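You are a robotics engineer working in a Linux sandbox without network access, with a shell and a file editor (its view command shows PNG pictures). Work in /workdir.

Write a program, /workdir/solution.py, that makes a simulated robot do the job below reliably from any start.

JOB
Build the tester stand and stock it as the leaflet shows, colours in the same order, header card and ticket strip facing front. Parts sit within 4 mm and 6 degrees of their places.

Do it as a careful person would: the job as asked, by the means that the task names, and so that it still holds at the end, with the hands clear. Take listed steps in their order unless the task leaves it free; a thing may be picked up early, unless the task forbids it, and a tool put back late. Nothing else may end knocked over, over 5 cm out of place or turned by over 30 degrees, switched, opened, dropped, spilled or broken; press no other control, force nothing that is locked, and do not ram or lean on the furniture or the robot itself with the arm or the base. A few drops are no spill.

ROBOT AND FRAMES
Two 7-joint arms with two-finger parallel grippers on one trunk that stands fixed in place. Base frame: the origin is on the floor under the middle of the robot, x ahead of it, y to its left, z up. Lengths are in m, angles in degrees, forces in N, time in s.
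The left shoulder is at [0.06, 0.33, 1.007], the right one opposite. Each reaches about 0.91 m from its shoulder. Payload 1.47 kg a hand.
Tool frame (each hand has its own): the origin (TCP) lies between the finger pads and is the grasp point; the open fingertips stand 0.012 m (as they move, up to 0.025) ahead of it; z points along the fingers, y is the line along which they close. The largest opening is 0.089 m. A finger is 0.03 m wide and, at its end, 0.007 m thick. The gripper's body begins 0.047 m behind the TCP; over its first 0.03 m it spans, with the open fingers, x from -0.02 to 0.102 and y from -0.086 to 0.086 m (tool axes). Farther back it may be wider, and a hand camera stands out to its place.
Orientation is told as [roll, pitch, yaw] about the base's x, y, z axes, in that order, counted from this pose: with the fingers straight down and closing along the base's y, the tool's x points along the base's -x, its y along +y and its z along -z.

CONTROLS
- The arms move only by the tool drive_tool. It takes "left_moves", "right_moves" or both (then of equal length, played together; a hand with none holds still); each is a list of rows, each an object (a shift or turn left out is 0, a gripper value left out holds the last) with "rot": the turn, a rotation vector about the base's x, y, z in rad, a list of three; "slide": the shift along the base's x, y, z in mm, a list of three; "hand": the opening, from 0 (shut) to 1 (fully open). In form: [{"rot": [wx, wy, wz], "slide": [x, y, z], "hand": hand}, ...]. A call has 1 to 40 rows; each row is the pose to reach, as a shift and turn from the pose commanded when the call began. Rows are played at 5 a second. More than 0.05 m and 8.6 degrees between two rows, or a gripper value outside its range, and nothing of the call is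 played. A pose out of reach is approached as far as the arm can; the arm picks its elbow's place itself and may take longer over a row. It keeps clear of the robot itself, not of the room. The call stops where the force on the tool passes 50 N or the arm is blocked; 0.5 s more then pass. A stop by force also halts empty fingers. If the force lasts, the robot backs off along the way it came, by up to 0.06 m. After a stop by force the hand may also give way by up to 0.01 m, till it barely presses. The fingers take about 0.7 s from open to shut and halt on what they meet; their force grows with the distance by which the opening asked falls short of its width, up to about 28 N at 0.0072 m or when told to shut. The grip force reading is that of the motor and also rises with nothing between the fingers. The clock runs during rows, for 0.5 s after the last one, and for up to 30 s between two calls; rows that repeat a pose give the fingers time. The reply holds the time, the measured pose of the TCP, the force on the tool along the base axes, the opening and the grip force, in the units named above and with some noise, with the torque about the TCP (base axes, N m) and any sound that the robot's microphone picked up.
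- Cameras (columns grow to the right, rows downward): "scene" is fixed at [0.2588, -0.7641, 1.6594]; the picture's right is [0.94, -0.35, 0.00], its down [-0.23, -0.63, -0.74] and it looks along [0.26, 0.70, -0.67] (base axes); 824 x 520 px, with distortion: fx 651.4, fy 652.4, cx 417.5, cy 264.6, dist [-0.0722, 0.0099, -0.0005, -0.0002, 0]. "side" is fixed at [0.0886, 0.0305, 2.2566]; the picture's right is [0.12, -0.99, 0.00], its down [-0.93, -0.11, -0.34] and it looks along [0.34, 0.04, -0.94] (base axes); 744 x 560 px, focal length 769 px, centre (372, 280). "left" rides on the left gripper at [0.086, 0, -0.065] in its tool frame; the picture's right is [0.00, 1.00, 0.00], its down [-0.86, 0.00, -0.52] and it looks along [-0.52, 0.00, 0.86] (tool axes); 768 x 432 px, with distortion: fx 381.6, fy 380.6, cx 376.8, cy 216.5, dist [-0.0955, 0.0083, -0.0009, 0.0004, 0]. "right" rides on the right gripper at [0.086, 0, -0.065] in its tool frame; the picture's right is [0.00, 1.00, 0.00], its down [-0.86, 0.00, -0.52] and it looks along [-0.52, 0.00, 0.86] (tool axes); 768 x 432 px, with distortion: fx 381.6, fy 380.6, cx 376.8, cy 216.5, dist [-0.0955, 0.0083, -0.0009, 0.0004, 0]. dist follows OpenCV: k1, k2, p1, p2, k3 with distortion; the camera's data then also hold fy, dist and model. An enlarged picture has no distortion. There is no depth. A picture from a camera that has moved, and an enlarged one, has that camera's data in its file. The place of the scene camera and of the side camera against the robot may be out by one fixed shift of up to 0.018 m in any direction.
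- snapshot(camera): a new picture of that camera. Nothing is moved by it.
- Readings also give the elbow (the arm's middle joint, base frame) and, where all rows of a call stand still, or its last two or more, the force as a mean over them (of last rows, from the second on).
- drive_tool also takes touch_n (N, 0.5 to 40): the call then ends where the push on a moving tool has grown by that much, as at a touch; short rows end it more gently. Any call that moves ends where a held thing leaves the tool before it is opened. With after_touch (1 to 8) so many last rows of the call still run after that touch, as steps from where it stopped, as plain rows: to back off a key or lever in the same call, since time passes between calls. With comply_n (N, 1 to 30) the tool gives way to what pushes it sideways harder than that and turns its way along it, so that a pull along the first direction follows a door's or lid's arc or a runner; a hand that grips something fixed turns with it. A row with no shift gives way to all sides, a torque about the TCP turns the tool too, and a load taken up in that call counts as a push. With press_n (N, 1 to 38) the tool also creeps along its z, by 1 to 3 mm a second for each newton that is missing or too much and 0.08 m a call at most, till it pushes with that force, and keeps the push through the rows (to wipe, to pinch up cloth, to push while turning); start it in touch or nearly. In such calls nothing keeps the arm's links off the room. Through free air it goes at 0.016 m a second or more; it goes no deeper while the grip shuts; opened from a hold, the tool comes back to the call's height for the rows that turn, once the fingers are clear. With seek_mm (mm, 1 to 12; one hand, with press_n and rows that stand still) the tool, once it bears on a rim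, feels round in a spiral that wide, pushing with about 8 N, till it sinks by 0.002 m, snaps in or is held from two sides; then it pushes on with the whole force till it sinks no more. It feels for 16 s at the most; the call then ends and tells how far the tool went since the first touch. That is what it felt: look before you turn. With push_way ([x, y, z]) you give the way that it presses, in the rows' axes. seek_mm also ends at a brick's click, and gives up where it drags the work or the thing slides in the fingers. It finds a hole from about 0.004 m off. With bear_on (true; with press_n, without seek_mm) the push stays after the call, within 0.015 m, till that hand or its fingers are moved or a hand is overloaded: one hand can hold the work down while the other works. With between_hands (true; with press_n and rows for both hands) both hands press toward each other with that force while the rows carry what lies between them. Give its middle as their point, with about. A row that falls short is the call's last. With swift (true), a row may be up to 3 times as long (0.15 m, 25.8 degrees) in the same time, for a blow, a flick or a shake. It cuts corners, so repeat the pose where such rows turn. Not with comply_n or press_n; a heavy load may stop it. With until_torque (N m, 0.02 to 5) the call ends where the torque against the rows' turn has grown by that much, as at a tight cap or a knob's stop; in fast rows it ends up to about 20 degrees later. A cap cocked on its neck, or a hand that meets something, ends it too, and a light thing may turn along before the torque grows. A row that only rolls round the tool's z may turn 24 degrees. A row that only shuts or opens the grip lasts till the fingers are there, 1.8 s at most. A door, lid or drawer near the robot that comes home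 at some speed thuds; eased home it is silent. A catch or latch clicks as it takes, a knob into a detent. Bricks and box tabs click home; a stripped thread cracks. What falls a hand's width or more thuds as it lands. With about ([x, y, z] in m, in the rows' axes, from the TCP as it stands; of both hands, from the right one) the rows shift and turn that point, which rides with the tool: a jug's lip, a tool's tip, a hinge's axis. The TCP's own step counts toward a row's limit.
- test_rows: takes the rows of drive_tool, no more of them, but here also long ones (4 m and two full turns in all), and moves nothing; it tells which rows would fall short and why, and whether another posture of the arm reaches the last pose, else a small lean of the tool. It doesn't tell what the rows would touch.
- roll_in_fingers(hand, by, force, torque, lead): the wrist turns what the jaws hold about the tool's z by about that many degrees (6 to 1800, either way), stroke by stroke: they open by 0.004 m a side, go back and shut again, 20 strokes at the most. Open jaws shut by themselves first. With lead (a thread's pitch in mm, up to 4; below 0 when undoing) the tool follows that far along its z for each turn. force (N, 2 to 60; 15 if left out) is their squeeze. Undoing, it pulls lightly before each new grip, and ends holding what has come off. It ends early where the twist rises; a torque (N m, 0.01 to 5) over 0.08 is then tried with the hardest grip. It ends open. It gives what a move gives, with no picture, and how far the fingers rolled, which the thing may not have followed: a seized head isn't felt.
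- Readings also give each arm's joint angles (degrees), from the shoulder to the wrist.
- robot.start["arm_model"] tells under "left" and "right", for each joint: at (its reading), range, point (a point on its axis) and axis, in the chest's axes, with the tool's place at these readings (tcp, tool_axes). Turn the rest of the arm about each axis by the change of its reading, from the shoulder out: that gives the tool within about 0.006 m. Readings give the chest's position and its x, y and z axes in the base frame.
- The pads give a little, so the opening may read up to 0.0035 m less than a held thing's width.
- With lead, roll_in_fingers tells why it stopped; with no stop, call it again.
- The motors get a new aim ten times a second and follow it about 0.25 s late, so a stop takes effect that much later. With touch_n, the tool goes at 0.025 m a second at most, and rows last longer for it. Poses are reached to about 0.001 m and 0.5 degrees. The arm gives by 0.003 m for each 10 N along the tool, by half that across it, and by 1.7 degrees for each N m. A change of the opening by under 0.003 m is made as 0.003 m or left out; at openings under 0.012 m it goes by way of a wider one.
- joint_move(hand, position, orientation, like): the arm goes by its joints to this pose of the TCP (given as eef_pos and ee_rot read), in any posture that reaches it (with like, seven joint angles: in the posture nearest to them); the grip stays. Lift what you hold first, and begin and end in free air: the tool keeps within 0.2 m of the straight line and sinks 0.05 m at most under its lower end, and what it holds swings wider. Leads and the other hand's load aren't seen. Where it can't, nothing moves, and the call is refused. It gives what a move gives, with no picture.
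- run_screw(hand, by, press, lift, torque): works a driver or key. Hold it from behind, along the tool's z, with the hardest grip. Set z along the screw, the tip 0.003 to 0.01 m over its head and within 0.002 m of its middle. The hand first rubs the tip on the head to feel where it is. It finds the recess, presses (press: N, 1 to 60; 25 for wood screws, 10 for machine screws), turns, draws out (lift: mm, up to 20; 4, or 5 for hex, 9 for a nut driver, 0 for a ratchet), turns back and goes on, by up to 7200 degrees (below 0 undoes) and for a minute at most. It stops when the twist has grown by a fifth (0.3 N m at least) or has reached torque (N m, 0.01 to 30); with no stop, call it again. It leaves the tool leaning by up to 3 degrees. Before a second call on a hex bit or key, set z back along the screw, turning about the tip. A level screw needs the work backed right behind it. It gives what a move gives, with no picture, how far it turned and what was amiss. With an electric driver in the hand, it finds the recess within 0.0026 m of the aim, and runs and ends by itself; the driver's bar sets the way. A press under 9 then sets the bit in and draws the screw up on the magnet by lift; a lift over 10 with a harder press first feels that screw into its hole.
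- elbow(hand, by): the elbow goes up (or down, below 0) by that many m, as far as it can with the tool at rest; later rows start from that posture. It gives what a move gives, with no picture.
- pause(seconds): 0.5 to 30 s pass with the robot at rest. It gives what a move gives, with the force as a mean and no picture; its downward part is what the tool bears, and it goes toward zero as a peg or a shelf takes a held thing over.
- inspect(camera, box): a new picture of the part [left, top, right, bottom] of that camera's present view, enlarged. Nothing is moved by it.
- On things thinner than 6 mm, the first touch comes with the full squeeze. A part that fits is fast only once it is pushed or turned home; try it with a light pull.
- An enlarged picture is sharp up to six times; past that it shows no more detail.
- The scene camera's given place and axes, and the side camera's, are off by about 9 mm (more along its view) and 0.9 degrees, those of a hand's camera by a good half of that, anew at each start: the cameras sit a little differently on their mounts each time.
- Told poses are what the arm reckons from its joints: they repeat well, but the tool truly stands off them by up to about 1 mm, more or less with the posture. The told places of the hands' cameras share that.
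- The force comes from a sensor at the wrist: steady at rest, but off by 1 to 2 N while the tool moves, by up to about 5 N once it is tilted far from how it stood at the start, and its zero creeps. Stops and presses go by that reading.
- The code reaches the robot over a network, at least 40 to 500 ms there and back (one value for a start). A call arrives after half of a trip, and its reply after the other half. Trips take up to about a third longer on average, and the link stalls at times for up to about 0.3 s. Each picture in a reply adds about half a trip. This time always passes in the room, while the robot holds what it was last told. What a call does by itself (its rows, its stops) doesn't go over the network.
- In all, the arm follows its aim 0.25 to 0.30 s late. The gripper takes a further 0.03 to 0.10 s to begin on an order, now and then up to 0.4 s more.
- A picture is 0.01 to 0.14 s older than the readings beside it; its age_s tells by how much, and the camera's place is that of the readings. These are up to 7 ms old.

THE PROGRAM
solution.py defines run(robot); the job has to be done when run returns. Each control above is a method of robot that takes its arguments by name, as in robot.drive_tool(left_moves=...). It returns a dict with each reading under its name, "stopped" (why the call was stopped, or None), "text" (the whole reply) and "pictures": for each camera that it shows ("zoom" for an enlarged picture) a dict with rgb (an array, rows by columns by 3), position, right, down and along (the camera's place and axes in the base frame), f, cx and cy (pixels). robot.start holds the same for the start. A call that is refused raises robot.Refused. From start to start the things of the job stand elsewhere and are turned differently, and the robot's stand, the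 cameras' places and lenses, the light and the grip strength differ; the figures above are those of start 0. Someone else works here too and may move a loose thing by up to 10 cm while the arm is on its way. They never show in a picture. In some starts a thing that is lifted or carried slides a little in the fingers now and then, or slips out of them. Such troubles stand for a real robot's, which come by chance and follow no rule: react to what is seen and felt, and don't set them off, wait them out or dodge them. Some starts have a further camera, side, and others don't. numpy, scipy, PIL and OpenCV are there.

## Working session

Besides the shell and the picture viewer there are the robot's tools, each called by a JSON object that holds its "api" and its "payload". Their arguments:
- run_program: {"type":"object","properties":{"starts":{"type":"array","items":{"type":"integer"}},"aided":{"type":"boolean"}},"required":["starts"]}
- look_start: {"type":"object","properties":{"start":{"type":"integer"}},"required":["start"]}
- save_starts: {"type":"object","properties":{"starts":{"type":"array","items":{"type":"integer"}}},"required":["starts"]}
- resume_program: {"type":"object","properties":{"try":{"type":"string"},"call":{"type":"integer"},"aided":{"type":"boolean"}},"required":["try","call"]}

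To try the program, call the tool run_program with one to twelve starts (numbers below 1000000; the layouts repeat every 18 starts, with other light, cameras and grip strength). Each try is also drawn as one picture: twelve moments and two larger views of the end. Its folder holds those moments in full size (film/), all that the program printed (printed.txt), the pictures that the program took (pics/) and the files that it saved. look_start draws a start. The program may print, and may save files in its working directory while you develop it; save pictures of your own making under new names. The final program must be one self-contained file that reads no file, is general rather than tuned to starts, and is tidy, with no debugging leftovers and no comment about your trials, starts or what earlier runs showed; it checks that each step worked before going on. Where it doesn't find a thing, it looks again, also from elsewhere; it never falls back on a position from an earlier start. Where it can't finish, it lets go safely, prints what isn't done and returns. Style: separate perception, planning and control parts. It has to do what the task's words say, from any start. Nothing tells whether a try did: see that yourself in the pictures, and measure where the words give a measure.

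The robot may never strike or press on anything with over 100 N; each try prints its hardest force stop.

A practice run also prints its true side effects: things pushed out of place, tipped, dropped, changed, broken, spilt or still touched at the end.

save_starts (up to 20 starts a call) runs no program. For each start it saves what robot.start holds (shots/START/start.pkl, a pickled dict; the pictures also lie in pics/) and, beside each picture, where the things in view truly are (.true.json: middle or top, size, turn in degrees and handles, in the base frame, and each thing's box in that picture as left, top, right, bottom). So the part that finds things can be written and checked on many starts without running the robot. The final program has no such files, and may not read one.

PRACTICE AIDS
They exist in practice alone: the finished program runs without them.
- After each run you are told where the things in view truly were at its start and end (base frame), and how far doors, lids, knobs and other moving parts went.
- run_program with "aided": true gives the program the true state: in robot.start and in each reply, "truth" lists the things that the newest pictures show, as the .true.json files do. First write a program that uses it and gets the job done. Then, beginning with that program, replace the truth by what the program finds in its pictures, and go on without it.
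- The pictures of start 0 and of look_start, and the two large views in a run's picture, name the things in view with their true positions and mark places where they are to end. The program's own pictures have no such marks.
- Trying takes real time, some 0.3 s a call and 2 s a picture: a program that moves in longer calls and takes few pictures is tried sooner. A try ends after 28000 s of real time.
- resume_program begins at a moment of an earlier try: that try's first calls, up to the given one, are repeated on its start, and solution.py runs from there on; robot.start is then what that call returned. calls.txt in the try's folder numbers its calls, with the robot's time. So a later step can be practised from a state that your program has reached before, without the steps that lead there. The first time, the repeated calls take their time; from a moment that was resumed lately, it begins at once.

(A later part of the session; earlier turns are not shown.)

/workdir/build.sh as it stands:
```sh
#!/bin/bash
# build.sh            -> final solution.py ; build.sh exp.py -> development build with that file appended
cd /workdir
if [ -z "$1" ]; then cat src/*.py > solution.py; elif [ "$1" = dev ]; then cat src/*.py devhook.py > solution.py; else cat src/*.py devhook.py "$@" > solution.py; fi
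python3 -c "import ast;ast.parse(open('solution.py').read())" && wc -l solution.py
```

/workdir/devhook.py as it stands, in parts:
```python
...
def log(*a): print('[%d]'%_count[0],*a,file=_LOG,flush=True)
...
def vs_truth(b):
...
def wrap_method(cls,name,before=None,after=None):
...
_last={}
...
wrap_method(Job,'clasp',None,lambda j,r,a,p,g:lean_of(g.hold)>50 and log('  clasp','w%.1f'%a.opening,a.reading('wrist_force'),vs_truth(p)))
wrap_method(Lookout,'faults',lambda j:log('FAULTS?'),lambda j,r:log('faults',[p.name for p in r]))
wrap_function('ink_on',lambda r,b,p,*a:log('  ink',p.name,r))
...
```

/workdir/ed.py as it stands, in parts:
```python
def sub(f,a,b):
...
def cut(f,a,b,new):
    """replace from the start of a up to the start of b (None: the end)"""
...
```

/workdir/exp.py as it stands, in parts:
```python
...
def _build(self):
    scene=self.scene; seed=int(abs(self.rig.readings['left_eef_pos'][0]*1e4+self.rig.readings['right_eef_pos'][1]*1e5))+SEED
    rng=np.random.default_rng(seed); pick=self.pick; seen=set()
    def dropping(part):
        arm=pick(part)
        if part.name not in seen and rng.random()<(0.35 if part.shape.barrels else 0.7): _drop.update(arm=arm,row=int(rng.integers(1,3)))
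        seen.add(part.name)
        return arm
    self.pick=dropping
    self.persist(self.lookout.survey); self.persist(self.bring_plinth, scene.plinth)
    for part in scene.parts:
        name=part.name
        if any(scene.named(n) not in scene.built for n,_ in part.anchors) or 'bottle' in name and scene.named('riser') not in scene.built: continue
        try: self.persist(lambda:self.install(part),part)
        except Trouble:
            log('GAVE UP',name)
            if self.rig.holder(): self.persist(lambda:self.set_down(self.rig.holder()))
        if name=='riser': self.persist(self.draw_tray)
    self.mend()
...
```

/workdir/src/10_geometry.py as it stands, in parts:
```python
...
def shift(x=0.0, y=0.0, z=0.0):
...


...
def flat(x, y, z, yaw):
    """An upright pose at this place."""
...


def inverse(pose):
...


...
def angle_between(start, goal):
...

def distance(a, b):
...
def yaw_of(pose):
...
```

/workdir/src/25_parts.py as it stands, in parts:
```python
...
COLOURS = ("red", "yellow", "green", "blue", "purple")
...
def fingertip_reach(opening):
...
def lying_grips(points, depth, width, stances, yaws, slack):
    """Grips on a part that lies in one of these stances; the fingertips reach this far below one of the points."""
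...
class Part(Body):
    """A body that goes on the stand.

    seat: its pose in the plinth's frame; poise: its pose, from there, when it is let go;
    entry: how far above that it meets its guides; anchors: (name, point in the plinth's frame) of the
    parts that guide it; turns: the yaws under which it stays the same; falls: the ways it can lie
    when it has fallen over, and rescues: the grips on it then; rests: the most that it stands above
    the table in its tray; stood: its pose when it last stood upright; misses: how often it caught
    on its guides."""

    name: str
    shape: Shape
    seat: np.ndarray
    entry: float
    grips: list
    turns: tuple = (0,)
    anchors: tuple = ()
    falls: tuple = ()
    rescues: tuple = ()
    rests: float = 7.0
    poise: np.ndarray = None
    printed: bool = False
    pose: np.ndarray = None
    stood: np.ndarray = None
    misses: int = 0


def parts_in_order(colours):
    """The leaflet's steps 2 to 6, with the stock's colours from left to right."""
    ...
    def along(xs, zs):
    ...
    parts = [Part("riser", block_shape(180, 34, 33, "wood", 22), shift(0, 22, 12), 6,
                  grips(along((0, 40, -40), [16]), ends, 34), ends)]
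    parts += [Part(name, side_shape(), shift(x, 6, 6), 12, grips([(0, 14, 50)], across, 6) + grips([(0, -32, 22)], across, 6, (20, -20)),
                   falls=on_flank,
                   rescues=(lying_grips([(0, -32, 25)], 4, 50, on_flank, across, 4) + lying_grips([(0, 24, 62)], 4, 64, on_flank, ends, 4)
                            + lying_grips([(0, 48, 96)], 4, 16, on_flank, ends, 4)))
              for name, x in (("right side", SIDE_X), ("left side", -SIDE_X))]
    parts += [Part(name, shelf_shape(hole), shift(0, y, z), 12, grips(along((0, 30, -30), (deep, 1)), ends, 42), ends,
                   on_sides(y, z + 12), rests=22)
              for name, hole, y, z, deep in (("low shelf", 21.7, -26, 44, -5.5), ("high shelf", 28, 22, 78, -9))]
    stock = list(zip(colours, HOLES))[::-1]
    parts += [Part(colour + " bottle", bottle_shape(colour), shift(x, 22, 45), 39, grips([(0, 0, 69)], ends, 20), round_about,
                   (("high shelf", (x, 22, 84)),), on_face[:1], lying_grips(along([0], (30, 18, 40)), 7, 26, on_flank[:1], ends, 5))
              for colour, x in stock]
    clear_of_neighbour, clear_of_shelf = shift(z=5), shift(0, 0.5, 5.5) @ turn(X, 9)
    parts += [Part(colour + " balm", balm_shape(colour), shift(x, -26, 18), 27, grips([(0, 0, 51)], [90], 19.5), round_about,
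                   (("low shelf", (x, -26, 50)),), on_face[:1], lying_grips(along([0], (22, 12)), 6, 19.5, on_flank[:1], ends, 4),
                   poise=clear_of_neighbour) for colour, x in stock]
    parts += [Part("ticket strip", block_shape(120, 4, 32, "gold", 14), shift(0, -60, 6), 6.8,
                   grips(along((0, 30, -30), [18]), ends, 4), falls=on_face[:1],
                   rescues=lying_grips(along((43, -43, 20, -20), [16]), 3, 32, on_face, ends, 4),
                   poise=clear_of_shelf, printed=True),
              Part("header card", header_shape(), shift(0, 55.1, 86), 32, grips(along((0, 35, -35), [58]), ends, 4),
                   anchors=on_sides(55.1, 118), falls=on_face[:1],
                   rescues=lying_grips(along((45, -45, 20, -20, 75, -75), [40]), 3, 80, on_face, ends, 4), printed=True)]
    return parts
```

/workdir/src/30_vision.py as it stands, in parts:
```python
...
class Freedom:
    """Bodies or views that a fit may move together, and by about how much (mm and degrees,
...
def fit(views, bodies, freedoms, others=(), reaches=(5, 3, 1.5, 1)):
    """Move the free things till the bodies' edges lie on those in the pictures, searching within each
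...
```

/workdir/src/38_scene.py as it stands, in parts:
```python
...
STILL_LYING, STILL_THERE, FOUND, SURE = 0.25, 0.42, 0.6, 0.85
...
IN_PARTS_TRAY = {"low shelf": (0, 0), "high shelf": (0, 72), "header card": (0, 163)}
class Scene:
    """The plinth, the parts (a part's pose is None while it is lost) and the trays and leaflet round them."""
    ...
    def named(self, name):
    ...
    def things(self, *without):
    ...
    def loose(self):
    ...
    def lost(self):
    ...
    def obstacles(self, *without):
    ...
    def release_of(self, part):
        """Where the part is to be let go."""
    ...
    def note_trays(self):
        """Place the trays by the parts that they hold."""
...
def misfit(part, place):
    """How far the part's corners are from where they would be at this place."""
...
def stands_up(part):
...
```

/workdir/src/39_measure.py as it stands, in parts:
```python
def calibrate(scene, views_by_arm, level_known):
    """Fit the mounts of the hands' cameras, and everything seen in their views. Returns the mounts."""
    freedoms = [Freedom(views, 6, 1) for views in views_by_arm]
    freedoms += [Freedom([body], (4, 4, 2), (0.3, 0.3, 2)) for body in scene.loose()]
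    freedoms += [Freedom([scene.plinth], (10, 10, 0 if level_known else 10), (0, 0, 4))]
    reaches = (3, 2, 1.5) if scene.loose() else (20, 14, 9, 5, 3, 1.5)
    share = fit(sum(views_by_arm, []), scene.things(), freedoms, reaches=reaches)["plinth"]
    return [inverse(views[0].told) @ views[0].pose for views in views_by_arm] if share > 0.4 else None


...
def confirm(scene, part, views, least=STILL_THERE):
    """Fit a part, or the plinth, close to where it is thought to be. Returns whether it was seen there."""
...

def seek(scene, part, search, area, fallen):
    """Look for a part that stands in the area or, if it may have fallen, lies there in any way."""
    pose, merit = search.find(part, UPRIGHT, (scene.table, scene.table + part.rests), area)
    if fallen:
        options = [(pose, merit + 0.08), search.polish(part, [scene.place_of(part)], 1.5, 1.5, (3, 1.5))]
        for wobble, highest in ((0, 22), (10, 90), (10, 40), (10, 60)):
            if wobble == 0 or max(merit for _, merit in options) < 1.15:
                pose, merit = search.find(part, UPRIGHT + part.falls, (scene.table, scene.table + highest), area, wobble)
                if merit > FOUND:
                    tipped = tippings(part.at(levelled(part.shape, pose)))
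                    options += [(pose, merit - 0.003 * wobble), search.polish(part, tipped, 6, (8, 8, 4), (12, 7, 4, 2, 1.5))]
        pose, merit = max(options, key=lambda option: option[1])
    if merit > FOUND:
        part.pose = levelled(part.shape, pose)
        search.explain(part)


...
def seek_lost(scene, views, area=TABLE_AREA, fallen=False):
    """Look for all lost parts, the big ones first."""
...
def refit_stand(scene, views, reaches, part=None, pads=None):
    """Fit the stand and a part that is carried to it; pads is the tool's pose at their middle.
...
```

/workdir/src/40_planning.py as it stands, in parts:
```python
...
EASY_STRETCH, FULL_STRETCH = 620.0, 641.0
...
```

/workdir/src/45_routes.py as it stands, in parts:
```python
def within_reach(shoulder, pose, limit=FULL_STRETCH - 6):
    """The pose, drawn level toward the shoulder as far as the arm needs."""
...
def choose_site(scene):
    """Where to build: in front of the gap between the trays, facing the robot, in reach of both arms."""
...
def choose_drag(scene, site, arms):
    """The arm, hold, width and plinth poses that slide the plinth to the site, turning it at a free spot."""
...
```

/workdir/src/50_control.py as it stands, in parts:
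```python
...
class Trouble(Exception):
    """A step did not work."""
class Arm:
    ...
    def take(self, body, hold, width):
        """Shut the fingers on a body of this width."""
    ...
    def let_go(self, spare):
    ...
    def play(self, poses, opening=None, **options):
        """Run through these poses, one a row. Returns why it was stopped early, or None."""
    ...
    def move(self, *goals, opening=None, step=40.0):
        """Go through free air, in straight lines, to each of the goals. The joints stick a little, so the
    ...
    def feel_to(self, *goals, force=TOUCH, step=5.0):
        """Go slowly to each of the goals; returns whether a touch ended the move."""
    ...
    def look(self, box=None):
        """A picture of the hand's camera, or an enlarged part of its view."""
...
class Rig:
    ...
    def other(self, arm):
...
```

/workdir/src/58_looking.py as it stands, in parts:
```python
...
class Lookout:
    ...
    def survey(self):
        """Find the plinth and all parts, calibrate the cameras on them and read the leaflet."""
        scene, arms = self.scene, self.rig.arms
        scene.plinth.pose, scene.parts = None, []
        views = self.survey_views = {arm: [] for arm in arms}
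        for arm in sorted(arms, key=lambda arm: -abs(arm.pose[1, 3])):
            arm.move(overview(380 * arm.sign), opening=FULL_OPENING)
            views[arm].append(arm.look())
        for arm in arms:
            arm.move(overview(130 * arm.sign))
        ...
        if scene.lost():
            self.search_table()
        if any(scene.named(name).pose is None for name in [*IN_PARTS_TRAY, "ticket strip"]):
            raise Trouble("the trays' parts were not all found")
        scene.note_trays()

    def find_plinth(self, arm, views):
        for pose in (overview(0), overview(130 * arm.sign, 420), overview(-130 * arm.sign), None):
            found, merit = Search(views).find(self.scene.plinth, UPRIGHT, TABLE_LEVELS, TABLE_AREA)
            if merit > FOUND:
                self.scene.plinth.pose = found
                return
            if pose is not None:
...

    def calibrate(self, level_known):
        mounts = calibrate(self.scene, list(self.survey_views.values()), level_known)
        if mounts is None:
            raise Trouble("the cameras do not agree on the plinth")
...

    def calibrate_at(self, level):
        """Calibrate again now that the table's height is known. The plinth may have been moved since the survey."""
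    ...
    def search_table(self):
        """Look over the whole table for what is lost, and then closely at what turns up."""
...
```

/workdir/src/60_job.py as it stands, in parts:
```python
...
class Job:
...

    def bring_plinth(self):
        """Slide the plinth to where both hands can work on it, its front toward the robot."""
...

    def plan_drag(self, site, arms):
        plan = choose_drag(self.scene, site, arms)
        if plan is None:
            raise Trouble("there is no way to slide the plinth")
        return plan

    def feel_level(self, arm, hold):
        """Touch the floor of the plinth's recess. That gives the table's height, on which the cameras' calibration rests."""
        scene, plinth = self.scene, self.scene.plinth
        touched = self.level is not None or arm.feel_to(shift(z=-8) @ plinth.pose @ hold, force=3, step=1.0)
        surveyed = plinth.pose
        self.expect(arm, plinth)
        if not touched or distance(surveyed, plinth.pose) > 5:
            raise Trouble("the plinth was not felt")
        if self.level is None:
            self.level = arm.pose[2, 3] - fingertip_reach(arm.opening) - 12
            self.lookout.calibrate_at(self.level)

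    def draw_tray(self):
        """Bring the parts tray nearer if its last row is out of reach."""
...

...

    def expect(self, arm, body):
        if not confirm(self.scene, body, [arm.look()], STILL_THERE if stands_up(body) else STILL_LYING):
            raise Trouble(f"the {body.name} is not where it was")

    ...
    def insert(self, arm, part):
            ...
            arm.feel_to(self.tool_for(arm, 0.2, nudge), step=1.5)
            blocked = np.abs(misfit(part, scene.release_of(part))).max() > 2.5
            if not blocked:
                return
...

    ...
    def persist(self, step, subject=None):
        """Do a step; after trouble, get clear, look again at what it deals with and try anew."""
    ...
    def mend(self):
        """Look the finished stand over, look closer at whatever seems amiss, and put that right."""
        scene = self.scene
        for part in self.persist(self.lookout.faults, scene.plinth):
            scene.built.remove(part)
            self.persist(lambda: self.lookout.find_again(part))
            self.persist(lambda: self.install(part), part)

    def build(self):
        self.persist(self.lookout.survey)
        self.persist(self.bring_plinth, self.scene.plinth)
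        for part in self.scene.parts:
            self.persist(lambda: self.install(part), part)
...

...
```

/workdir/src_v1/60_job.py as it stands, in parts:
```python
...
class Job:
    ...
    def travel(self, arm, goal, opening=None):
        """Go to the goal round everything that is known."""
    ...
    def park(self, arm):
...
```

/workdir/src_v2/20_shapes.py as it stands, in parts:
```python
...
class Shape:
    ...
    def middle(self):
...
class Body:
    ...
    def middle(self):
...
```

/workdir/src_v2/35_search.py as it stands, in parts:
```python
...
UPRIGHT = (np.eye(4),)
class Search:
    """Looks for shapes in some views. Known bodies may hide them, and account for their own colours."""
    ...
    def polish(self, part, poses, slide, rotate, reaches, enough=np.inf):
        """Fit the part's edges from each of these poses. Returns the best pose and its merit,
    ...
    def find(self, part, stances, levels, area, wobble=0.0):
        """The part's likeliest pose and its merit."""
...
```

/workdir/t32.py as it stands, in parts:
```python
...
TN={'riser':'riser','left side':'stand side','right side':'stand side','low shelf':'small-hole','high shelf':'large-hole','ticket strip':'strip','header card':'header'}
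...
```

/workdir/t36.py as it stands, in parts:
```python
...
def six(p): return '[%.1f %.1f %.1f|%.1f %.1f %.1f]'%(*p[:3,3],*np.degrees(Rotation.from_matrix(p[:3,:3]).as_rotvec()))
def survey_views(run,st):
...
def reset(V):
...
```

```bash
cd /workdir && cat > t38.py <<'E'
from t36 import *
from t32 import TN
import time
def errs(sc,T):
    out=[]
    for p in sc.parts:
        if p.pose is None: out.append([np.nan]*3); continue
        key=TN.get(p.name) or p.name.replace(' bottle',' tester').replace(' balm',' lip')
        c=[1000*np.array(t['centre']) for t in T if key in t['name']]
        if c: out.append(min((p.middle()-x for x in c),key=np.linalg.norm))
    out=np.array(out); return 'lost %d xy mean %.1f max %.1f z mean %.1f max %.1f'%(np.isnan(out[:,0]).sum(),np.nanmean(np.hypot(*out[:,:2].T)),np.nanmax(np.hypot(*out[:,:2].T)),np.nanmean(np.abs(out[:,2])),np.nanmax(np.abs(out[:,2])))
for st in map(int,sys.argv[2:]):
    run=int(sys.argv[1]); M,V,p0=survey_views(run,st); views=V['left']+V['right']
    T=[t for v in views for t in v.rec['truth']]
    sc=Scene(); sc.plinth.pose=flat(*p0[:3,3],yaw_of(p0)); reset(V); t0=time.process_time()
    calibrate(sc,list(V.values()),False); sc.parts=parts_in_order(COLOURS); seek_lost(sc,views); print(st,'first  ',errs(sc,T),'%.0fs'%(time.process_time()-t0))
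    keep=[p.pose for p in sc.parts],[v.pose for v in views]
    sc.plinth.pose=shift(z=740-sc.table)@sc.plinth.pose; p1=sc.plinth.pose
    m=calibrate(sc,list(V.values()),True); print(st,'old    ',errs(sc,T),[six(x) for x in m])
    for p in sc.parts: p.pose=None
    for v,q in zip(views,keep[1]): v.pose=q
    sc.plinth.pose=p1; calibrate(sc,list(V.values()),True); seek_lost(sc,views); print(st,'reseek ',errs(sc,T))
    m=calibrate(sc,list(V.values()),True); print(st,'+joint ',errs(sc,T),[six(x) for x in m],flush=True)
E
(python3 t38.py 26 54 65 > o1.txt & python3 t38.py 26 59 73 > o2.txt; wait); cat o1.txt o2.txt
```

```text
54 first   lost 0 xy mean 0.6 max 1.3 z mean 4.4 max 5.3 16s
54 old     lost 0 xy mean 0.8 max 1.4 z mean 1.2 max 3.7 ['[-2.0 2.1 5.9|-0.3 -0.5 -0.0]', '[0.7 3.9 6.3|0.0 0.4 -0.1]']
54 reseek  lost 0 xy mean 1.0 max 1.8 z mean 1.1 max 3.6
54 +joint  lost 0 xy mean 0.9 max 1.3 z mean 1.0 max 2.9 ['[-2.2 2.0 6.2|-0.3 -0.4 -0.0]', '[0.8 2.5 6.5|-0.2 0.4 -0.1]']
65 first   lost 0 xy mean 1.0 max 1.2 z mean 1.1 max 8.2 15s
65 old     lost 0 xy mean 0.9 max 1.2 z mean 0.9 max 8.4 ['[1.8 0.4 1.3|-0.2 -0.4 -0.0]', '[5.6 -1.0 -8.2|0.1 0.3 0.3]']
65 reseek  lost 0 xy mean 0.9 max 1.3 z mean 1.0 max 8.3
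65 +joint  lost 0 xy mean 0.9 max 1.2 z mean 0.9 max 8.4 ['[1.8 0.4 1.3|-0.2 -0.4 -0.0]', '[5.6 -1.0 -8.2|0.1 0.3 0.3]']
59 first   lost 0 xy mean 2.9 max 4.4 z mean 6.6 max 10.6 15s
59 old     lost 0 xy mean 1.6 max 2.7 z mean 1.3 max 4.2 ['[-0.8 6.0 -2.7|1.1 -0.1 -0.1]', '[-3.2 2.6 4.4|0.0 -0.2 0.3]']
59 reseek  lost 0 xy mean 1.1 max 1.8 z mean 1.1 max 3.5
59 +joint  lost 0 xy mean 1.0 max 1.5 z mean 0.9 max 2.5 ['[-0.1 6.7 -2.7|1.2 -0.2 -0.1]', '[-2.9 0.9 3.6|-0.2 -0.2 0.3]']
73 first   lost 0 xy mean 1.1 max 2.3 z mean 0.6 max 1.6 15s
73 old     lost 0 xy mean 1.1 max 2.2 z mean 0.5 max 1.8 ['[-3.2 5.3 4.4|0.8 -0.0 -0.3]', '[-1.9 -1.1 -4.9|-0.2 -0.2 -0.2]']
73 reseek  lost 0 xy mean 1.0 max 1.9 z mean 0.4 max 1.9
73 +joint  lost 0 xy mean 1.0 max 2.1 z mean 0.5 max 1.8 ['[-3.2 5.4 4.4|0.8 -0.0 -0.3]', '[-2.0 -0.8 -4.9|-0.2 -0.2 -0.2]']
```

```bash
cd /workdir && grep -h 'PICK low shelf\|PICK high shelf' runs/02[136]*/log.txt | sed 's/.*PICK //; s/\[ */ /; s/\].*//' | awk '{print $1,$NF}' | sort -k1,1 -k2,2n | awk '{printf "%s ", ($1!=p? "\n"$1" "$2 : $2); p=$1}'; echo; grep -h 'SEAT low shelf\|SEAT high shelf' runs/02[136]*/log.txt | sed 's/.*SEAT //; s/|.*//' | awk '{print $1,$NF}' | sort -k1,1 -k2,2n | awk '{printf "%s ", ($1!=p? "\n"$1" "$2 : $2); p=$1}'; echo; for f in runs/02[136]*/log.txt; do awk '/PICK/{n=1;next} n&&/confirm/{print FILENAME,$3,$4,$(NF-1);n=0}' $f; done | sed 's/\]$//' | awk '$NF>1.8||$NF<-1.8'
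```

```text
high 756. 756.8 759.8 759.8 759.9 760. 760.2 760.3 760.3 760.4 760.5 760.6 760.6 760.6 760.7 760.7 760.8 761. 761. 761. 761.1 761.1 761.2 761.3 761.6 762.3 762.3 762.9 
low 740.6 750.1 756.1 757.5 760.1 760.3 760.4 760.5 760.6 760.7 760.7 760.9 761. 761.1 761.1 761.1 761.1 761.2 761.2 761.2 761.3 761.4 761.5 761.6 761.8 762.1 762.3 762.5 763. 

high 11.2 11.7 13.9 13.9 14.1 14.2 14.2 14.3 14.3 14.5 14.5 14.6 14.6 14.6 14.6 14.6 14.7 14.7 14.7 14.7 14.7 14.9 14.9 15.0 15.1 15.4 15.5 15.6 
low 14.3 14.7 15.9 17.6 17.6 17.7 17.7 17.8 17.9 17.9 18.1 18.1 18.1 18.2 18.2 18.2 18.3 18.3 18.3 18.4 18.4 18.4 18.4 18.4 18.7 18.8 19.1 19.4 24.7 
runs/021_start11/log.txt red balm 7.8
runs/021_start14/log.txt right side -3.6
runs/021_start14/log.txt left side -2.9
runs/021_start14/log.txt header card -3.7
runs/021_start2/log.txt green bottle 3.0
runs/021_start2/log.txt red bottle 11.3
runs/021_start2/log.txt blue balm 2.9
runs/021_start2/log.txt green balm 2.7
runs/021_start2/log.txt red balm 2.1
runs/021_start3/log.txt right side 4.3
runs/021_start3/log.txt left side 3.6
runs/021_start3/log.txt low shelf 2.3
runs/021_start3/log.txt high shelf 2.1
runs/021_start3/log.txt blue bottle 1.9
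runs/021_start3/log.txt green bottle 1.9
runs/021_start3/log.txt red balm 2.5
runs/021_start3/log.txt ticket strip 1.9
runs/021_start3/log.txt header card 2.0
runs/021_start7/log.txt blue bottle 2.5
runs/021_start7/log.txt yellow bottle 2.6
runs/021_start7/log.txt yellow bottle 2.1
runs/021_start7/log.txt blue balm 2.2
runs/021_start9/log.txt red balm 6.7
runs/023_start37/log.txt right side 2.5
runs/023_start37/log.txt left side 2.1
runs/023_start44/log.txt red balm 2.2
runs/023_start46/log.txt red bottle 8.2
runs/023_start49/log.txt right side 1.9
runs/023_start51/log.txt yellow balm 2.4
runs/023_start51/log.txt red balm 1.9
runs/023_start52/log.txt yellow bottle 2.1
runs/023_start52/log.txt green balm 2.1
runs/023_start53/log.txt yellow balm 7.5
runs/026_start54/log.txt right side -3.4
runs/026_start54/log.txt left side -4.1
runs/026_start54/log.txt low shelf -3.4
runs/026_start54/log.txt low shelf 10.1
runs/026_start54/log.txt high shelf -2.7
runs/026_start54/log.txt red bottle 2.4
runs/026_start54/log.txt blue balm 2.6
runs/026_start54/log.txt ticket strip 3.7
runs/026_start54/log.txt header card -3.9
runs/026_start56/log.txt green bottle 2.8
runs/026_start56/log.txt red bottle 10.8
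runs/026_start56/log.txt blue balm 2.0
runs/026_start56/log.txt green balm 2.1
runs/026_start56/log.txt red balm 2.2
runs/026_start63/log.txt red balm 5.5
runs/026_start65/log.txt red balm 8.8
runs/026_start66/log.txt low shelf 2.1
runs/026_start66/log.txt red balm 2.3
runs/026_start70/log.txt riser True 2.9
runs/026_start71/log.txt right side 3.0
runs/026_start71/log.txt left side 2.6
runs/026_start71/log.txt green balm 2.1
runs/026_start71/log.txt yellow balm 5.0
runs/026_start71/log.txt red balm 1.9
```

```bash
cd /workdir && for c in "026_start56 red.bottle" "021_start2 red.bottle" "026_start65 red.balm" "023_start53 yellow.balm" "023_start46 red.bottle"; do set -- $c; grep -A5 "PICK $2" runs/$1/log.txt | cut -c1-170; echo; done
```

```text
[277] PICK red bottle [ 744.9 -371.7  756.8] t 511.9
[280]   confirm red bottle True m0.77 [-3.3 1.3 -0.0|0.2 -0.1 -0.0] T[2.0 3.0 10.8] t0
[284]   confirm red bottle True m0.60 [-3.4 -0.4 -0.1|-0.7 -0.5 -0.1] T[4.6 5.7 10.8] t0
[286] SEAT red bottle right w19.2 hand [3.1 0.0 94.5|-0.0 179.4 -0.0]
[289]   gauge* red bottle off [7.5 -0.0 100.9|-0.2 0.3 -0.2] share 0.79/0.83 dh [7.5 0.3 -10.0|0.0 0.2 0.0] ds 0.1 T[0.3 -0.0 0.5] t1 w19.2
[293]   gauge red bottle off [-1.0 0.8 41.7|0.3 0.3 -0.2] share 0.62/0.71 dh [-1.0 -0.1 -0.0|0.1 0.3 -0.0] ds 0.4 T[-0.5 -0.8 0.3] t0 w19.2

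[284] PICK red bottle [ 744.  -371.9  757.2] t 550.6
[287]   confirm red bottle True m0.77 [-1.8 0.9 0.0|0.2 0.3 0.0] T[-0.4 1.6 11.3] t0
[291]   confirm red bottle True m0.64 [-1.8 0.3 -0.1|0.1 -0.4 -0.0] T[1.3 2.8 11.2] t0
[293] SEAT red bottle right w19.8 hand [1.7 0.0 94.4|-0.0 179.7 0.0]
[296]   gauge* red bottle off [2.0 0.2 101.8|0.3 0.1 -0.1] share 0.76/0.82 dh [3.0 0.7 -10.4|0.4 -0.2 -0.0] ds 0.5 T[-0.1 0.1 0.4] t1 w19.8
[300]   gauge red bottle off [-0.8 0.2 42.6|0.1 0.3 -0.1] share 0.62/0.70 dh [-0.7 -0.4 0.4|-0.2 0.3 0.0] ds 0.1 T[-0.9 -0.3 1.2] t1 w19.8

[434] PICK red balm [ 601.1 -363.9  748.7] t 797.7
[438]   confirm red balm True m0.81 [-0.5 -5.7 0.1|0.2 0.4 0.0] T[-2.5 6.5 8.8] t0
[442]   confirm red balm True m0.78 [-0.5 -4.0 0.0|0.1 -0.0 -0.5] T[-4.0 10.3 8.8] t0
[444] SEAT red balm right w19.4 hand [3.8 0.0 76.4|-127.2 127.2 -0.2]
[447]   gauge* red balm off [0.7 11.3 130.5|0.3 -0.1 -0.4] share 0.81/0.74 dh [0.3 11.0 -7.6|0.2 -0.1 -0.0] ds 0.3 T[0.5 0.7 0.8] t1 w19.4
[451]   gauge red balm off [-0.3 -0.5 34.8|-0.4 0.1 0.1] share 0.77/0.92 dh [-0.2 0.2 0.1|-0.2 0.1 0.0] ds 0.3 T[0.2 0.2 1.2] t1 w19.4

[353] PICK yellow balm [ 671.  -463.8  747.5] t 600.4
[356]   confirm yellow balm True m0.81 [-0.3 -4.3 0.0|0.3 0.2 0.1] T[-3.0 5.2 7.5] t0
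[360]   confirm yellow balm True m0.71 [-0.6 -4.1 0.1|0.1 0.2 -0.1] T[-4.6 9.0 7.5] t0
[362] SEAT yellow balm right w19.6 hand [4.6 -0.0 76.0|127.3 -127.3 -0.0]
[365]   gauge* yellow balm off [-0.3 10.6 131.8|1.4 0.2 0.1] share 0.75/0.67 dh [-0.3 10.5 -6.4|1.3 0.1 0.0] ds 0.5 T[-0.9 1.1 0.9] t0 w19.6
[369]   gauge yellow balm off [-0.5 -0.3 34.3|-1.1 0.1 -0.0] share 0.80/0.58 dh [0.2 -0.3 -0.6|-1.0 -0.1 -0.0] ds 0.6 T[-0.2 -0.0 0.3] t2 w19.6

[264] PICK red bottle [ 747.  -375.8  754.3] t 504.7
[267]   confirm red bottle True m0.80 [-4.2 -2.5 -0.1|-0.1 -0.4 0.0] T[1.9 2.2 8.2] t0
[271]   confirm red bottle True m0.60 [-1.8 -0.4 -0.0|-0.2 -0.5 0.6] T[3.1 4.1 8.1] t0
[273] SEAT red bottle right w19.6 hand [1.7 0.0 94.0|0.0 179.6 -0.0]
[276]   gauge* red bottle off [5.0 0.1 103.5|-0.1 0.9 0.1] share 0.80/0.78 dh [5.1 -0.3 -8.2|-0.2 0.8 0.0] ds 0.4 T[-0.3 -0.9 -0.1] t1 w19.6
[280]   gauge red bottle off [-0.7 0.0 42.4|0.2 0.2 0.1] share 0.68/0.69 dh [-0.1 0.2 0.4|0.1 -0.0 -0.0] ds 0.4 T[-0.3 -1.0 0.9] t0 w19.6
```

```bash
cd /workdir && cp -r src src_v3 && python3 - <<'E'
from ed import *
sub('src/25_parts.py','''rests: the most that it stands above
    the table in its tray;''','''rests: the heights above the
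    table that it may stand at;''')
sub('src/25_parts.py','rests: float = 7.0','rests: tuple = (0, 4, 6)')
sub('src/25_parts.py','rests=22)','rests=(0, 4, 20))')
sub('src/39_measure.py','''def seek(scene, part, search, area, fallen):
    """Look for a part that stands in the area or, if it may have fallen, lies there in any way."""
    pose, merit = search.find(part, UPRIGHT, (scene.table, scene.table + part.rests), area)
''','''def stood_on_rest(scene, part, pose, search):
    """The best fit, with its merit, of a part that stands near this pose at one of the heights that it can."""
    poses = [shift(z=scene.table + height - pose[2, 3]) @ pose for height in part.rests]
    return search.polish(part, poses, (4, 4, 0.2), (0.5, 0.5, 4), (7, 4, 2))


def seek(scene, part, search, area, fallen):
    """Look for a part that stands in the area or, if it may have fallen, lies there in any way."""
    pose, merit = search.find(part, UPRIGHT, (scene.table, scene.table + max(part.rests) + 2), area)
    if merit > FOUND:
        pose, merit = stood_on_rest(scene, part, pose, search)
''')
sub('src/39_measure.py','Freedom([body], (4, 4, 2), (0.3, 0.3, 2))','Freedom([body], (4, 4, 0.2), (0.3, 0.3, 2))')
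E
cat > t38.py <<'E'
from t36 import *
from t32 import TN
import time
def errs(sc,T):
    out=[];names=[]
    for p in sc.parts:
        if p.pose is None: continue
        key=TN.get(p.name) or p.name.replace(' bottle',' tester').replace(' balm',' lip')
        c=[1000*np.array(t['centre']) for t in T if key in t['name']]
        if c: out.append(min((p.middle()-x for x in c),key=np.linalg.norm)); names.append(p.name)
    out=np.array(out); return 'lost %d xy %.1f/%.1f z %.1f/%.1f %s'%(len(sc.lost()),np.nanmean(np.hypot(*out[:,:2].T)),np.nanmax(np.hypot(*out[:,:2].T)),np.nanmean(np.abs(out[:,2])),np.nanmax(np.abs(out[:,2])),names[np.abs(out[:,2]).argmax()])
for a in sys.argv[1:]:
    run,st=map(int,a.split(':')); M,V,p0=survey_views(run,st); views=V['left']+V['right']
    T=[t for v in views for t in v.rec['truth']]
    sc=Scene(); sc.plinth.pose=flat(*p0[:3,3],yaw_of(p0)); reset(V); t0=time.process_time()
    calibrate(sc,list(V.values()),False); sc.parts=parts_in_order(COLOURS); seek_lost(sc,views); out='%d first %s %.0fs'%(st,errs(sc,T),time.process_time()-t0)
    if not sc.lost(): sc.note_trays()
    parts,sc.parts=sc.parts,[]
    sc.plinth.pose=shift(z=740-sc.table)@sc.plinth.pose
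    calibrate(sc,list(V.values()),True); sc.parts=parts; sc.note_trays()
    for p in sc.loose(): p.pose,_=stood_on_rest(sc,p,p.pose,Search(views,sc.obstacles(p)))
    out+=' | rest '+errs(sc,T)
    m=calibrate(sc,list(V.values()),True); print(out,'| joint',errs(sc,T),'%.0fs'%(time.process_time()-t0),flush=True)
E
(python3 t38.py 26:54 26:65 26:56 23:53 26:71 21:14 > o1.txt & python3 t38.py 26:59 26:73 21:2 23:46 21:3 26:63 > o2.txt; wait); cat o1.txt o2.txt
```

```text
54 first lost 0 xy 0.6/1.7 z 4.2/6.1 ticket strip 20s | rest lost 0 xy 0.8/1.8 z 0.8/4.0 red bottle | joint lost 0 xy 0.7/1.2 z 0.8/3.9 red bottle 29s
65 first lost 0 xy 0.9/1.6 z 0.9/6.2 red balm 19s | rest lost 0 xy 0.9/1.7 z 0.7/6.0 red balm | joint lost 0 xy 0.8/1.4 z 0.7/6.0 red balm 28s
56 first lost 0 xy 1.1/2.6 z 1.2/4.2 green bottle 16s | rest lost 0 xy 1.0/2.5 z 0.7/4.0 green bottle | joint lost 0 xy 1.0/2.5 z 0.7/3.9 green bottle 27s
53 first lost 0 xy 1.5/2.0 z 0.8/5.5 yellow balm 17s | rest lost 0 xy 1.6/2.1 z 0.6/1.9 red bottle | joint lost 0 xy 1.7/2.1 z 0.6/1.7 red bottle 29s
71 first lost 0 xy 1.2/1.9 z 0.8/1.2 low shelf 17s | rest lost 0 xy 1.0/1.7 z 0.5/1.9 ticket strip | joint lost 0 xy 1.1/2.1 z 0.5/1.8 ticket strip 30s
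14 first lost 0 xy 1.4/3.7 z 2.3/3.6 blue balm 20s | rest lost 0 xy 1.3/3.3 z 0.3/2.0 right side | joint lost 0 xy 1.2/2.8 z 0.4/1.9 right side 30s
59 first lost 0 xy 2.9/4.4 z 6.1/8.2 riser 19s | rest lost 0 xy 1.5/3.1 z 0.5/1.9 right side | joint lost 0 xy 1.2/1.8 z 0.5/1.8 header card 29s
73 first lost 0 xy 1.2/2.4 z 0.9/1.7 riser 18s | rest lost 0 xy 1.2/2.1 z 0.3/1.9 right side | joint lost 0 xy 1.2/2.4 z 0.3/1.8 right side 28s
2 first lost 0 xy 1.4/3.5 z 1.4/4.7 green bottle 17s | rest lost 0 xy 1.2/3.2 z 0.7/4.0 green bottle | joint lost 0 xy 1.3/3.4 z 0.7/3.9 green bottle 27s
46 first lost 0 xy 0.6/1.4 z 0.3/1.8 left side 16s | rest lost 0 xy 0.7/1.4 z 0.4/1.8 left side | joint lost 0 xy 0.7/1.4 z 0.4/1.5 left side 28s
3 first lost 0 xy 1.7/2.3 z 0.7/6.0 blue bottle 17s | rest lost 0 xy 1.6/2.2 z 0.4/1.9 right side | joint lost 0 xy 1.6/2.5 z 0.4/1.8 right side 30s
63 first lost 0 xy 2.1/3.8 z 0.8/3.4 red balm 19s | rest lost 0 xy 2.0/3.5 z 0.2/1.9 left side | joint lost 0 xy 2.1/4.0 z 0.2/1.6 left side 30s
```

```bash
cd /workdir && python3 - <<'E'
from ed import *
sub('src/25_parts.py','rests: tuple = (0, 4, 6)','rests: tuple = (0, 4)')
sub('src/25_parts.py','''on_face[:1], lying_grips(along([0], (30, 18, 40)), 7, 26, on_flank[:1], ends, 5))
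''','''on_face[:1], lying_grips(along([0], (30, 18, 40)), 7, 26, on_flank[:1], ends, 5),
                   rests=(0, 4, 6))
''')
sub('src/25_parts.py','''                   poise=clear_of_neighbour) for colour''','''                   rests=(0, 4, 6), poise=clear_of_neighbour) for colour''')
sub('src/39_measure.py','''def calibrate(scene, views_by_arm, level_known):
    """Fit the mounts of the hands' cameras, and everything seen in their views. Returns the mounts."""
    freedoms = [Freedom(views, 6, 1) for views in views_by_arm]
    freedoms += [Freedom([body], (4, 4, 0.2), (0.3, 0.3, 2)) for body in scene.loose()]
    freedoms += [Freedom([scene.plinth], (10, 10, 0 if level_known else 10), (0, 0, 4))]
    reaches = (3, 2, 1.5) if scene.loose() else (20, 14, 9, 5, 3, 1.5)
    share = fit(sum(views_by_arm, []), scene.things(), freedoms, reaches=reaches)["plinth"]
''','''def calibrate(scene, views_by_arm, level_known, parts=()):
    """Fit the mounts of the hands' cameras, the plinth and these parts. Returns the mounts."""
    freedoms = [Freedom(views, 6, 1) for views in views_by_arm]
    freedoms += [Freedom([part], (4, 4, 0.2), (0.3, 0.3, 2)) for part in parts]
    freedoms += [Freedom([scene.plinth], (10, 10, 0 if level_known else 10), (0, 0, 4))]
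    reaches = (3, 2, 1.5) if parts else (20, 14, 9, 5, 3, 1.5)
    share = fit(sum(views_by_arm, []), [scene.plinth, *parts], freedoms, scene.obstacles(), reaches)["plinth"]
''')
sub('src/58_looking.py','''                self.scene.plinth.pose = found
''','''                self.scene.plinth.pose = flat(*found[:3, 3], yaw_of(found))
''')
sub('src/58_looking.py','''    def calibrate(self, level_known):
        mounts = calibrate(self.scene, list(self.survey_views.values()), level_known)
''','''    def calibrate(self, level_known, parts=()):
        mounts = calibrate(self.scene, list(self.survey_views.values()), level_known, parts)
''')
sub('src/58_looking.py','''        scene = self.scene
        now, scene.plinth.pose = scene.plinth.pose, self.surveyed
        scene.plinth.pose = shift(z=level - scene.table) @ scene.plinth.pose
        self.calibrate(level_known=True)
        scene.plinth.pose = flat(*now[:2, 3], level, yaw_of(now))
''','''        scene, views, now = self.scene, sum(self.survey_views.values(), []), self.scene.plinth.pose
        try:
            scene.plinth.pose = flat(*self.surveyed[:2, 3], level, yaw_of(self.surveyed))
            self.calibrate(level_known=True)
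            scene.note_trays()
            for part in filter(stands_up, scene.loose()):
                part.pose, _ = stood_on_rest(scene, part, part.pose, Search(views, scene.obstacles(part)))
            self.calibrate(level_known=True, parts=scene.loose())
            scene.note_trays()
        finally:
            scene.plinth.pose = flat(*now[:2, 3], level, yaw_of(now))
''')
cut('src/60_job.py','    def bring_plinth(self):','    def draw_tray(self):','''    def reach_plinth(self, site):
        """Bring a hand to just over the plinth; returns the plan for sliding it to the site."""
        plinth, arms = self.scene.plinth, self.rig.arms
        for height in (70, 25):
            plan = choose_drag(self.scene, site, arms)
            if plan is None:
                raise Trouble("there is no way to slide the plinth")
            arm, hold, width, _ = plan
            self.mover.park(self.rig.other(arm))
            self.mover.travel(arm, within_reach(arm.shoulder, shift(z=height) @ plinth.pose @ hold, FULL_STRETCH), width + 14)
            self.expect(arm, plinth)
            arms = [arm]
        return plan

    def feel_level(self):
        """Touch the floor of the plinth's recess. That gives the table's height, on which the cameras' calibration rests."""
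        plinth = self.scene.plinth
        arm, hold, _, _ = self.reach_plinth(choose_site(self.scene))
        aimed_at, above = plinth.pose, arm.aim
        touched = arm.feel_to(shift(z=-20) @ plinth.pose @ hold, force=3, step=1.0)
        level = arm.pose[2, 3] - fingertip_reach(arm.opening) - 12
        arm.move(above, within_reach(arm.shoulder, shift(z=45) @ above))
        self.expect(arm, plinth)
        if not touched or distance(aimed_at, plinth.pose) > 5:
            raise Trouble("the plinth was not felt")
        self.lookout.calibrate_at(level)

    def bring_plinth(self):
        """Slide the plinth to where both hands can work on it, its front toward the robot."""
        scene, plinth = self.scene, self.scene.plinth
        site, level = choose_site(scene), scene.table
        if distance(plinth.pose, site) < 15 and angle_between(plinth.pose, site) < 4:
            return
        arm, hold, width, poses = self.reach_plinth(site)
        if arm.feel_to(shift(z=2) @ plinth.pose @ hold):
            raise Trouble("the hand met something at the plinth")
        self.expect(arm, plinth, least=HALF_HIDDEN)
        arm.take(plinth, hold, width)
        try:
            stopped = arm.play([pose @ inverse(arm.in_hand) for pose in poses + poses[-1:]])
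        finally:
            plinth.pose = flat(*plinth.pose[:2, 3], level, yaw_of(plinth.pose))
            arm.let_go(14)
        arm.move(shift(z=60) @ arm.aim)
        if stopped or refit_stand(scene, [arm.look()], (8, 4, 2, 1))["plinth"] < 0.4:
            raise Trouble("the plinth did not come along")

''')
E
cat ed.py; grep -n 'self.level\|STILL_LYING' src/*
```

```text
def sub(f,a,b):
    f='/workdir/src/'+f if '/' not in f else f
    s=open(f).read(); assert s.count(a)==1,(f,a,s.count(a)); open(f,'w').write(s.replace(a,b))
def cut(f,a,b,new):
    """replace from the start of a up to the start of b (None: the end)"""
    f='/workdir/src/'+f if '/' not in f else f
    s=open(f).read(); assert s.count(a)==1,(f,a,s.count(a)); i=s.index(a); j=len(s) if b is None else s.index(b,i+1)
    open(f,'w').write(s[:i]+new+s[j:])
src/38_scene.py:7:STILL_LYING, STILL_THERE, FOUND, SURE = 0.25, 0.42, 0.6, 0.85
src/60_job.py:14:        self.tray_home, self.level = None, None
src/60_job.py:106:        if not confirm(self.scene, body, [arm.look()], STILL_THERE if stands_up(body) else STILL_LYING):
```

```bash
cd /workdir && python3 - <<'E'
from ed import *
cut('src/60_job.py','    def reach_plinth(self, site):','    def feel_level(self):','''    def plan_drag(self, site, arms):
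        plan = choose_drag(self.scene, site, arms)
        if plan is None:
            raise Trouble("there is no way to slide the plinth")
        return plan

    def reach_plinth(self, site):
        """Bring a hand to just over the plinth; returns the plan for sliding it to the site."""
        plinth = self.scene.plinth
        arm, hold, width, _ = self.plan_drag(site, self.rig.arms)
        self.mover.park(self.rig.other(arm))
        self.mover.travel(arm, within_reach(arm.shoulder, shift(z=70) @ plinth.pose @ hold), width + 14)
        self.expect(arm, plinth)
        arm, hold, width, poses = self.plan_drag(site, [arm])
        self.mover.travel(arm, shift(z=25) @ plinth.pose @ hold, width + 14)
        return arm, hold, width, poses

''')
sub('src/60_job.py','''        if arm.feel_to(shift(z=2) @ plinth.pose @ hold):
            raise Trouble("the hand met something at the plinth")
        self.expect(arm, plinth, least=HALF_HIDDEN)
''','''        if arm.feel_to(plinth.pose @ hold, step=3) and distance(arm.pose, plinth.pose @ hold) > 3:
            raise Trouble("the hand met something at the plinth")
        self.expect(arm, plinth, hard_to_see=True)
''')
sub('src/60_job.py','(8, 4, 2, 1))["plinth"] < 0.4','(8, 4, 2, 1))["plinth"] < 0.6')
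sub('src/60_job.py','''    def expect(self, arm, body):
        if not confirm(self.scene, body, [arm.look()], STILL_THERE if stands_up(body) else STILL_LYING):
''','''    def expect(self, arm, body, hard_to_see=False):
        if not confirm(self.scene, body, [arm.look()], GLIMPSED if hard_to_see or not stands_up(body) else STILL_THERE):
''')
sub('src/38_scene.py','STILL_LYING, STILL_THERE, FOUND, SURE = 0.25,','GLIMPSED, STILL_THERE, FOUND, SURE = 0.28,')
sub('src/60_job.py','self.tray_home, self.level = None, None','self.tray_home = None')
sub('src/60_job.py','''        self.persist(self.bring_plinth, self.scene.plinth)
''','''        self.persist(self.feel_level, self.scene.plinth)
        self.persist(self.bring_plinth, self.scene.plinth)
''')
sub('src/60_job.py','''            blocked = np.abs(misfit(part, scene.release_of(part))).max() > 2.5
''','''            blocked = np.abs(misfit(part, scene.release_of(part))).max() > np.clip(part.entry / 3, 2.5, 4)
''')
sub('./exp.py','self.persist(self.bring_plinth, scene.plinth)','self.persist(self.feel_level, scene.plinth); self.persist(self.bring_plinth, scene.plinth)')
sub('./devhook.py',"wrap_method(Lookout,'faults'","wrap_method(Job,'bring_plinth',None,lambda j,r:log('brought',_last.get('sh'),vs_truth(j.scene.plinth)))\nwrap_method(Lookout,'faults'")
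E
grep -h 'confirm.*True m0.[23]' runs/02[2-6]*/log.txt | cut -c1-150; echo; grep -h 'confirm plinth False' runs/0[12]*/log.txt | cut -c1-150 | awk '{print $5,$(NF-3),$(NF-2)}' | tr '\n' ';'; ./build.sh dev
```

```text
m0.41 T[-2.2 0.5;m0.22 T[89.3 -22.5;m0.41 T[-1.7 -0.8;m0.40 T[-3.1 0.1;m0.42 T[-2.8 0.1;m0.42 T[-2.8 0.2;m0.40 T[-3.0 0.2;m0.19 T[85.7 7.4;2472 solution.py
```

```bash
cd /workdir && python3 - <<'E'
from ed import *
sub('src/58_looking.py','''            self.search_table()
        if any(scene.named(name).pose is None for name in [*IN_PARTS_TRAY, "ticket strip"]):
            raise Trouble("the trays' parts were not all found")
        scene.note_trays()
''','''            self.search_table()
        self.place_trays()

    def place_trays(self):
        if any(self.scene.named(name).pose is None for name in [*IN_PARTS_TRAY, "ticket strip"]):
            raise Trouble("the trays' parts were not all found")
        self.scene.note_trays()
''')
sub('src/58_looking.py','''            scene.note_trays()
            for part in filter''','''            self.place_trays()
            for part in filter''')
sub('src/58_looking.py','''parts=scene.loose())
            scene.note_trays()
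''','''parts=scene.loose())
            self.place_trays()
''')
E
./build.sh dev; cat > chk.py <<'E'
"""end state check from the tool's truth (result text) or the logs"""
import sys,glob,re
for run in sys.argv[1:]:
  for d in sorted(glob.glob('runs/%03d_start*'%int(run))):
    print(d, sorted(x.split('/')[-1] for x in glob.glob(d+'/*'))); break
E
python3 chk.py 26
```

```text
2475 solution.py
runs/026_start54 ['calls.txt', 'film', 'film.png', 'log.txt', 'meta.pkl', 'pics', 'printed.txt', 'raw.txt', 'solution.py']
```

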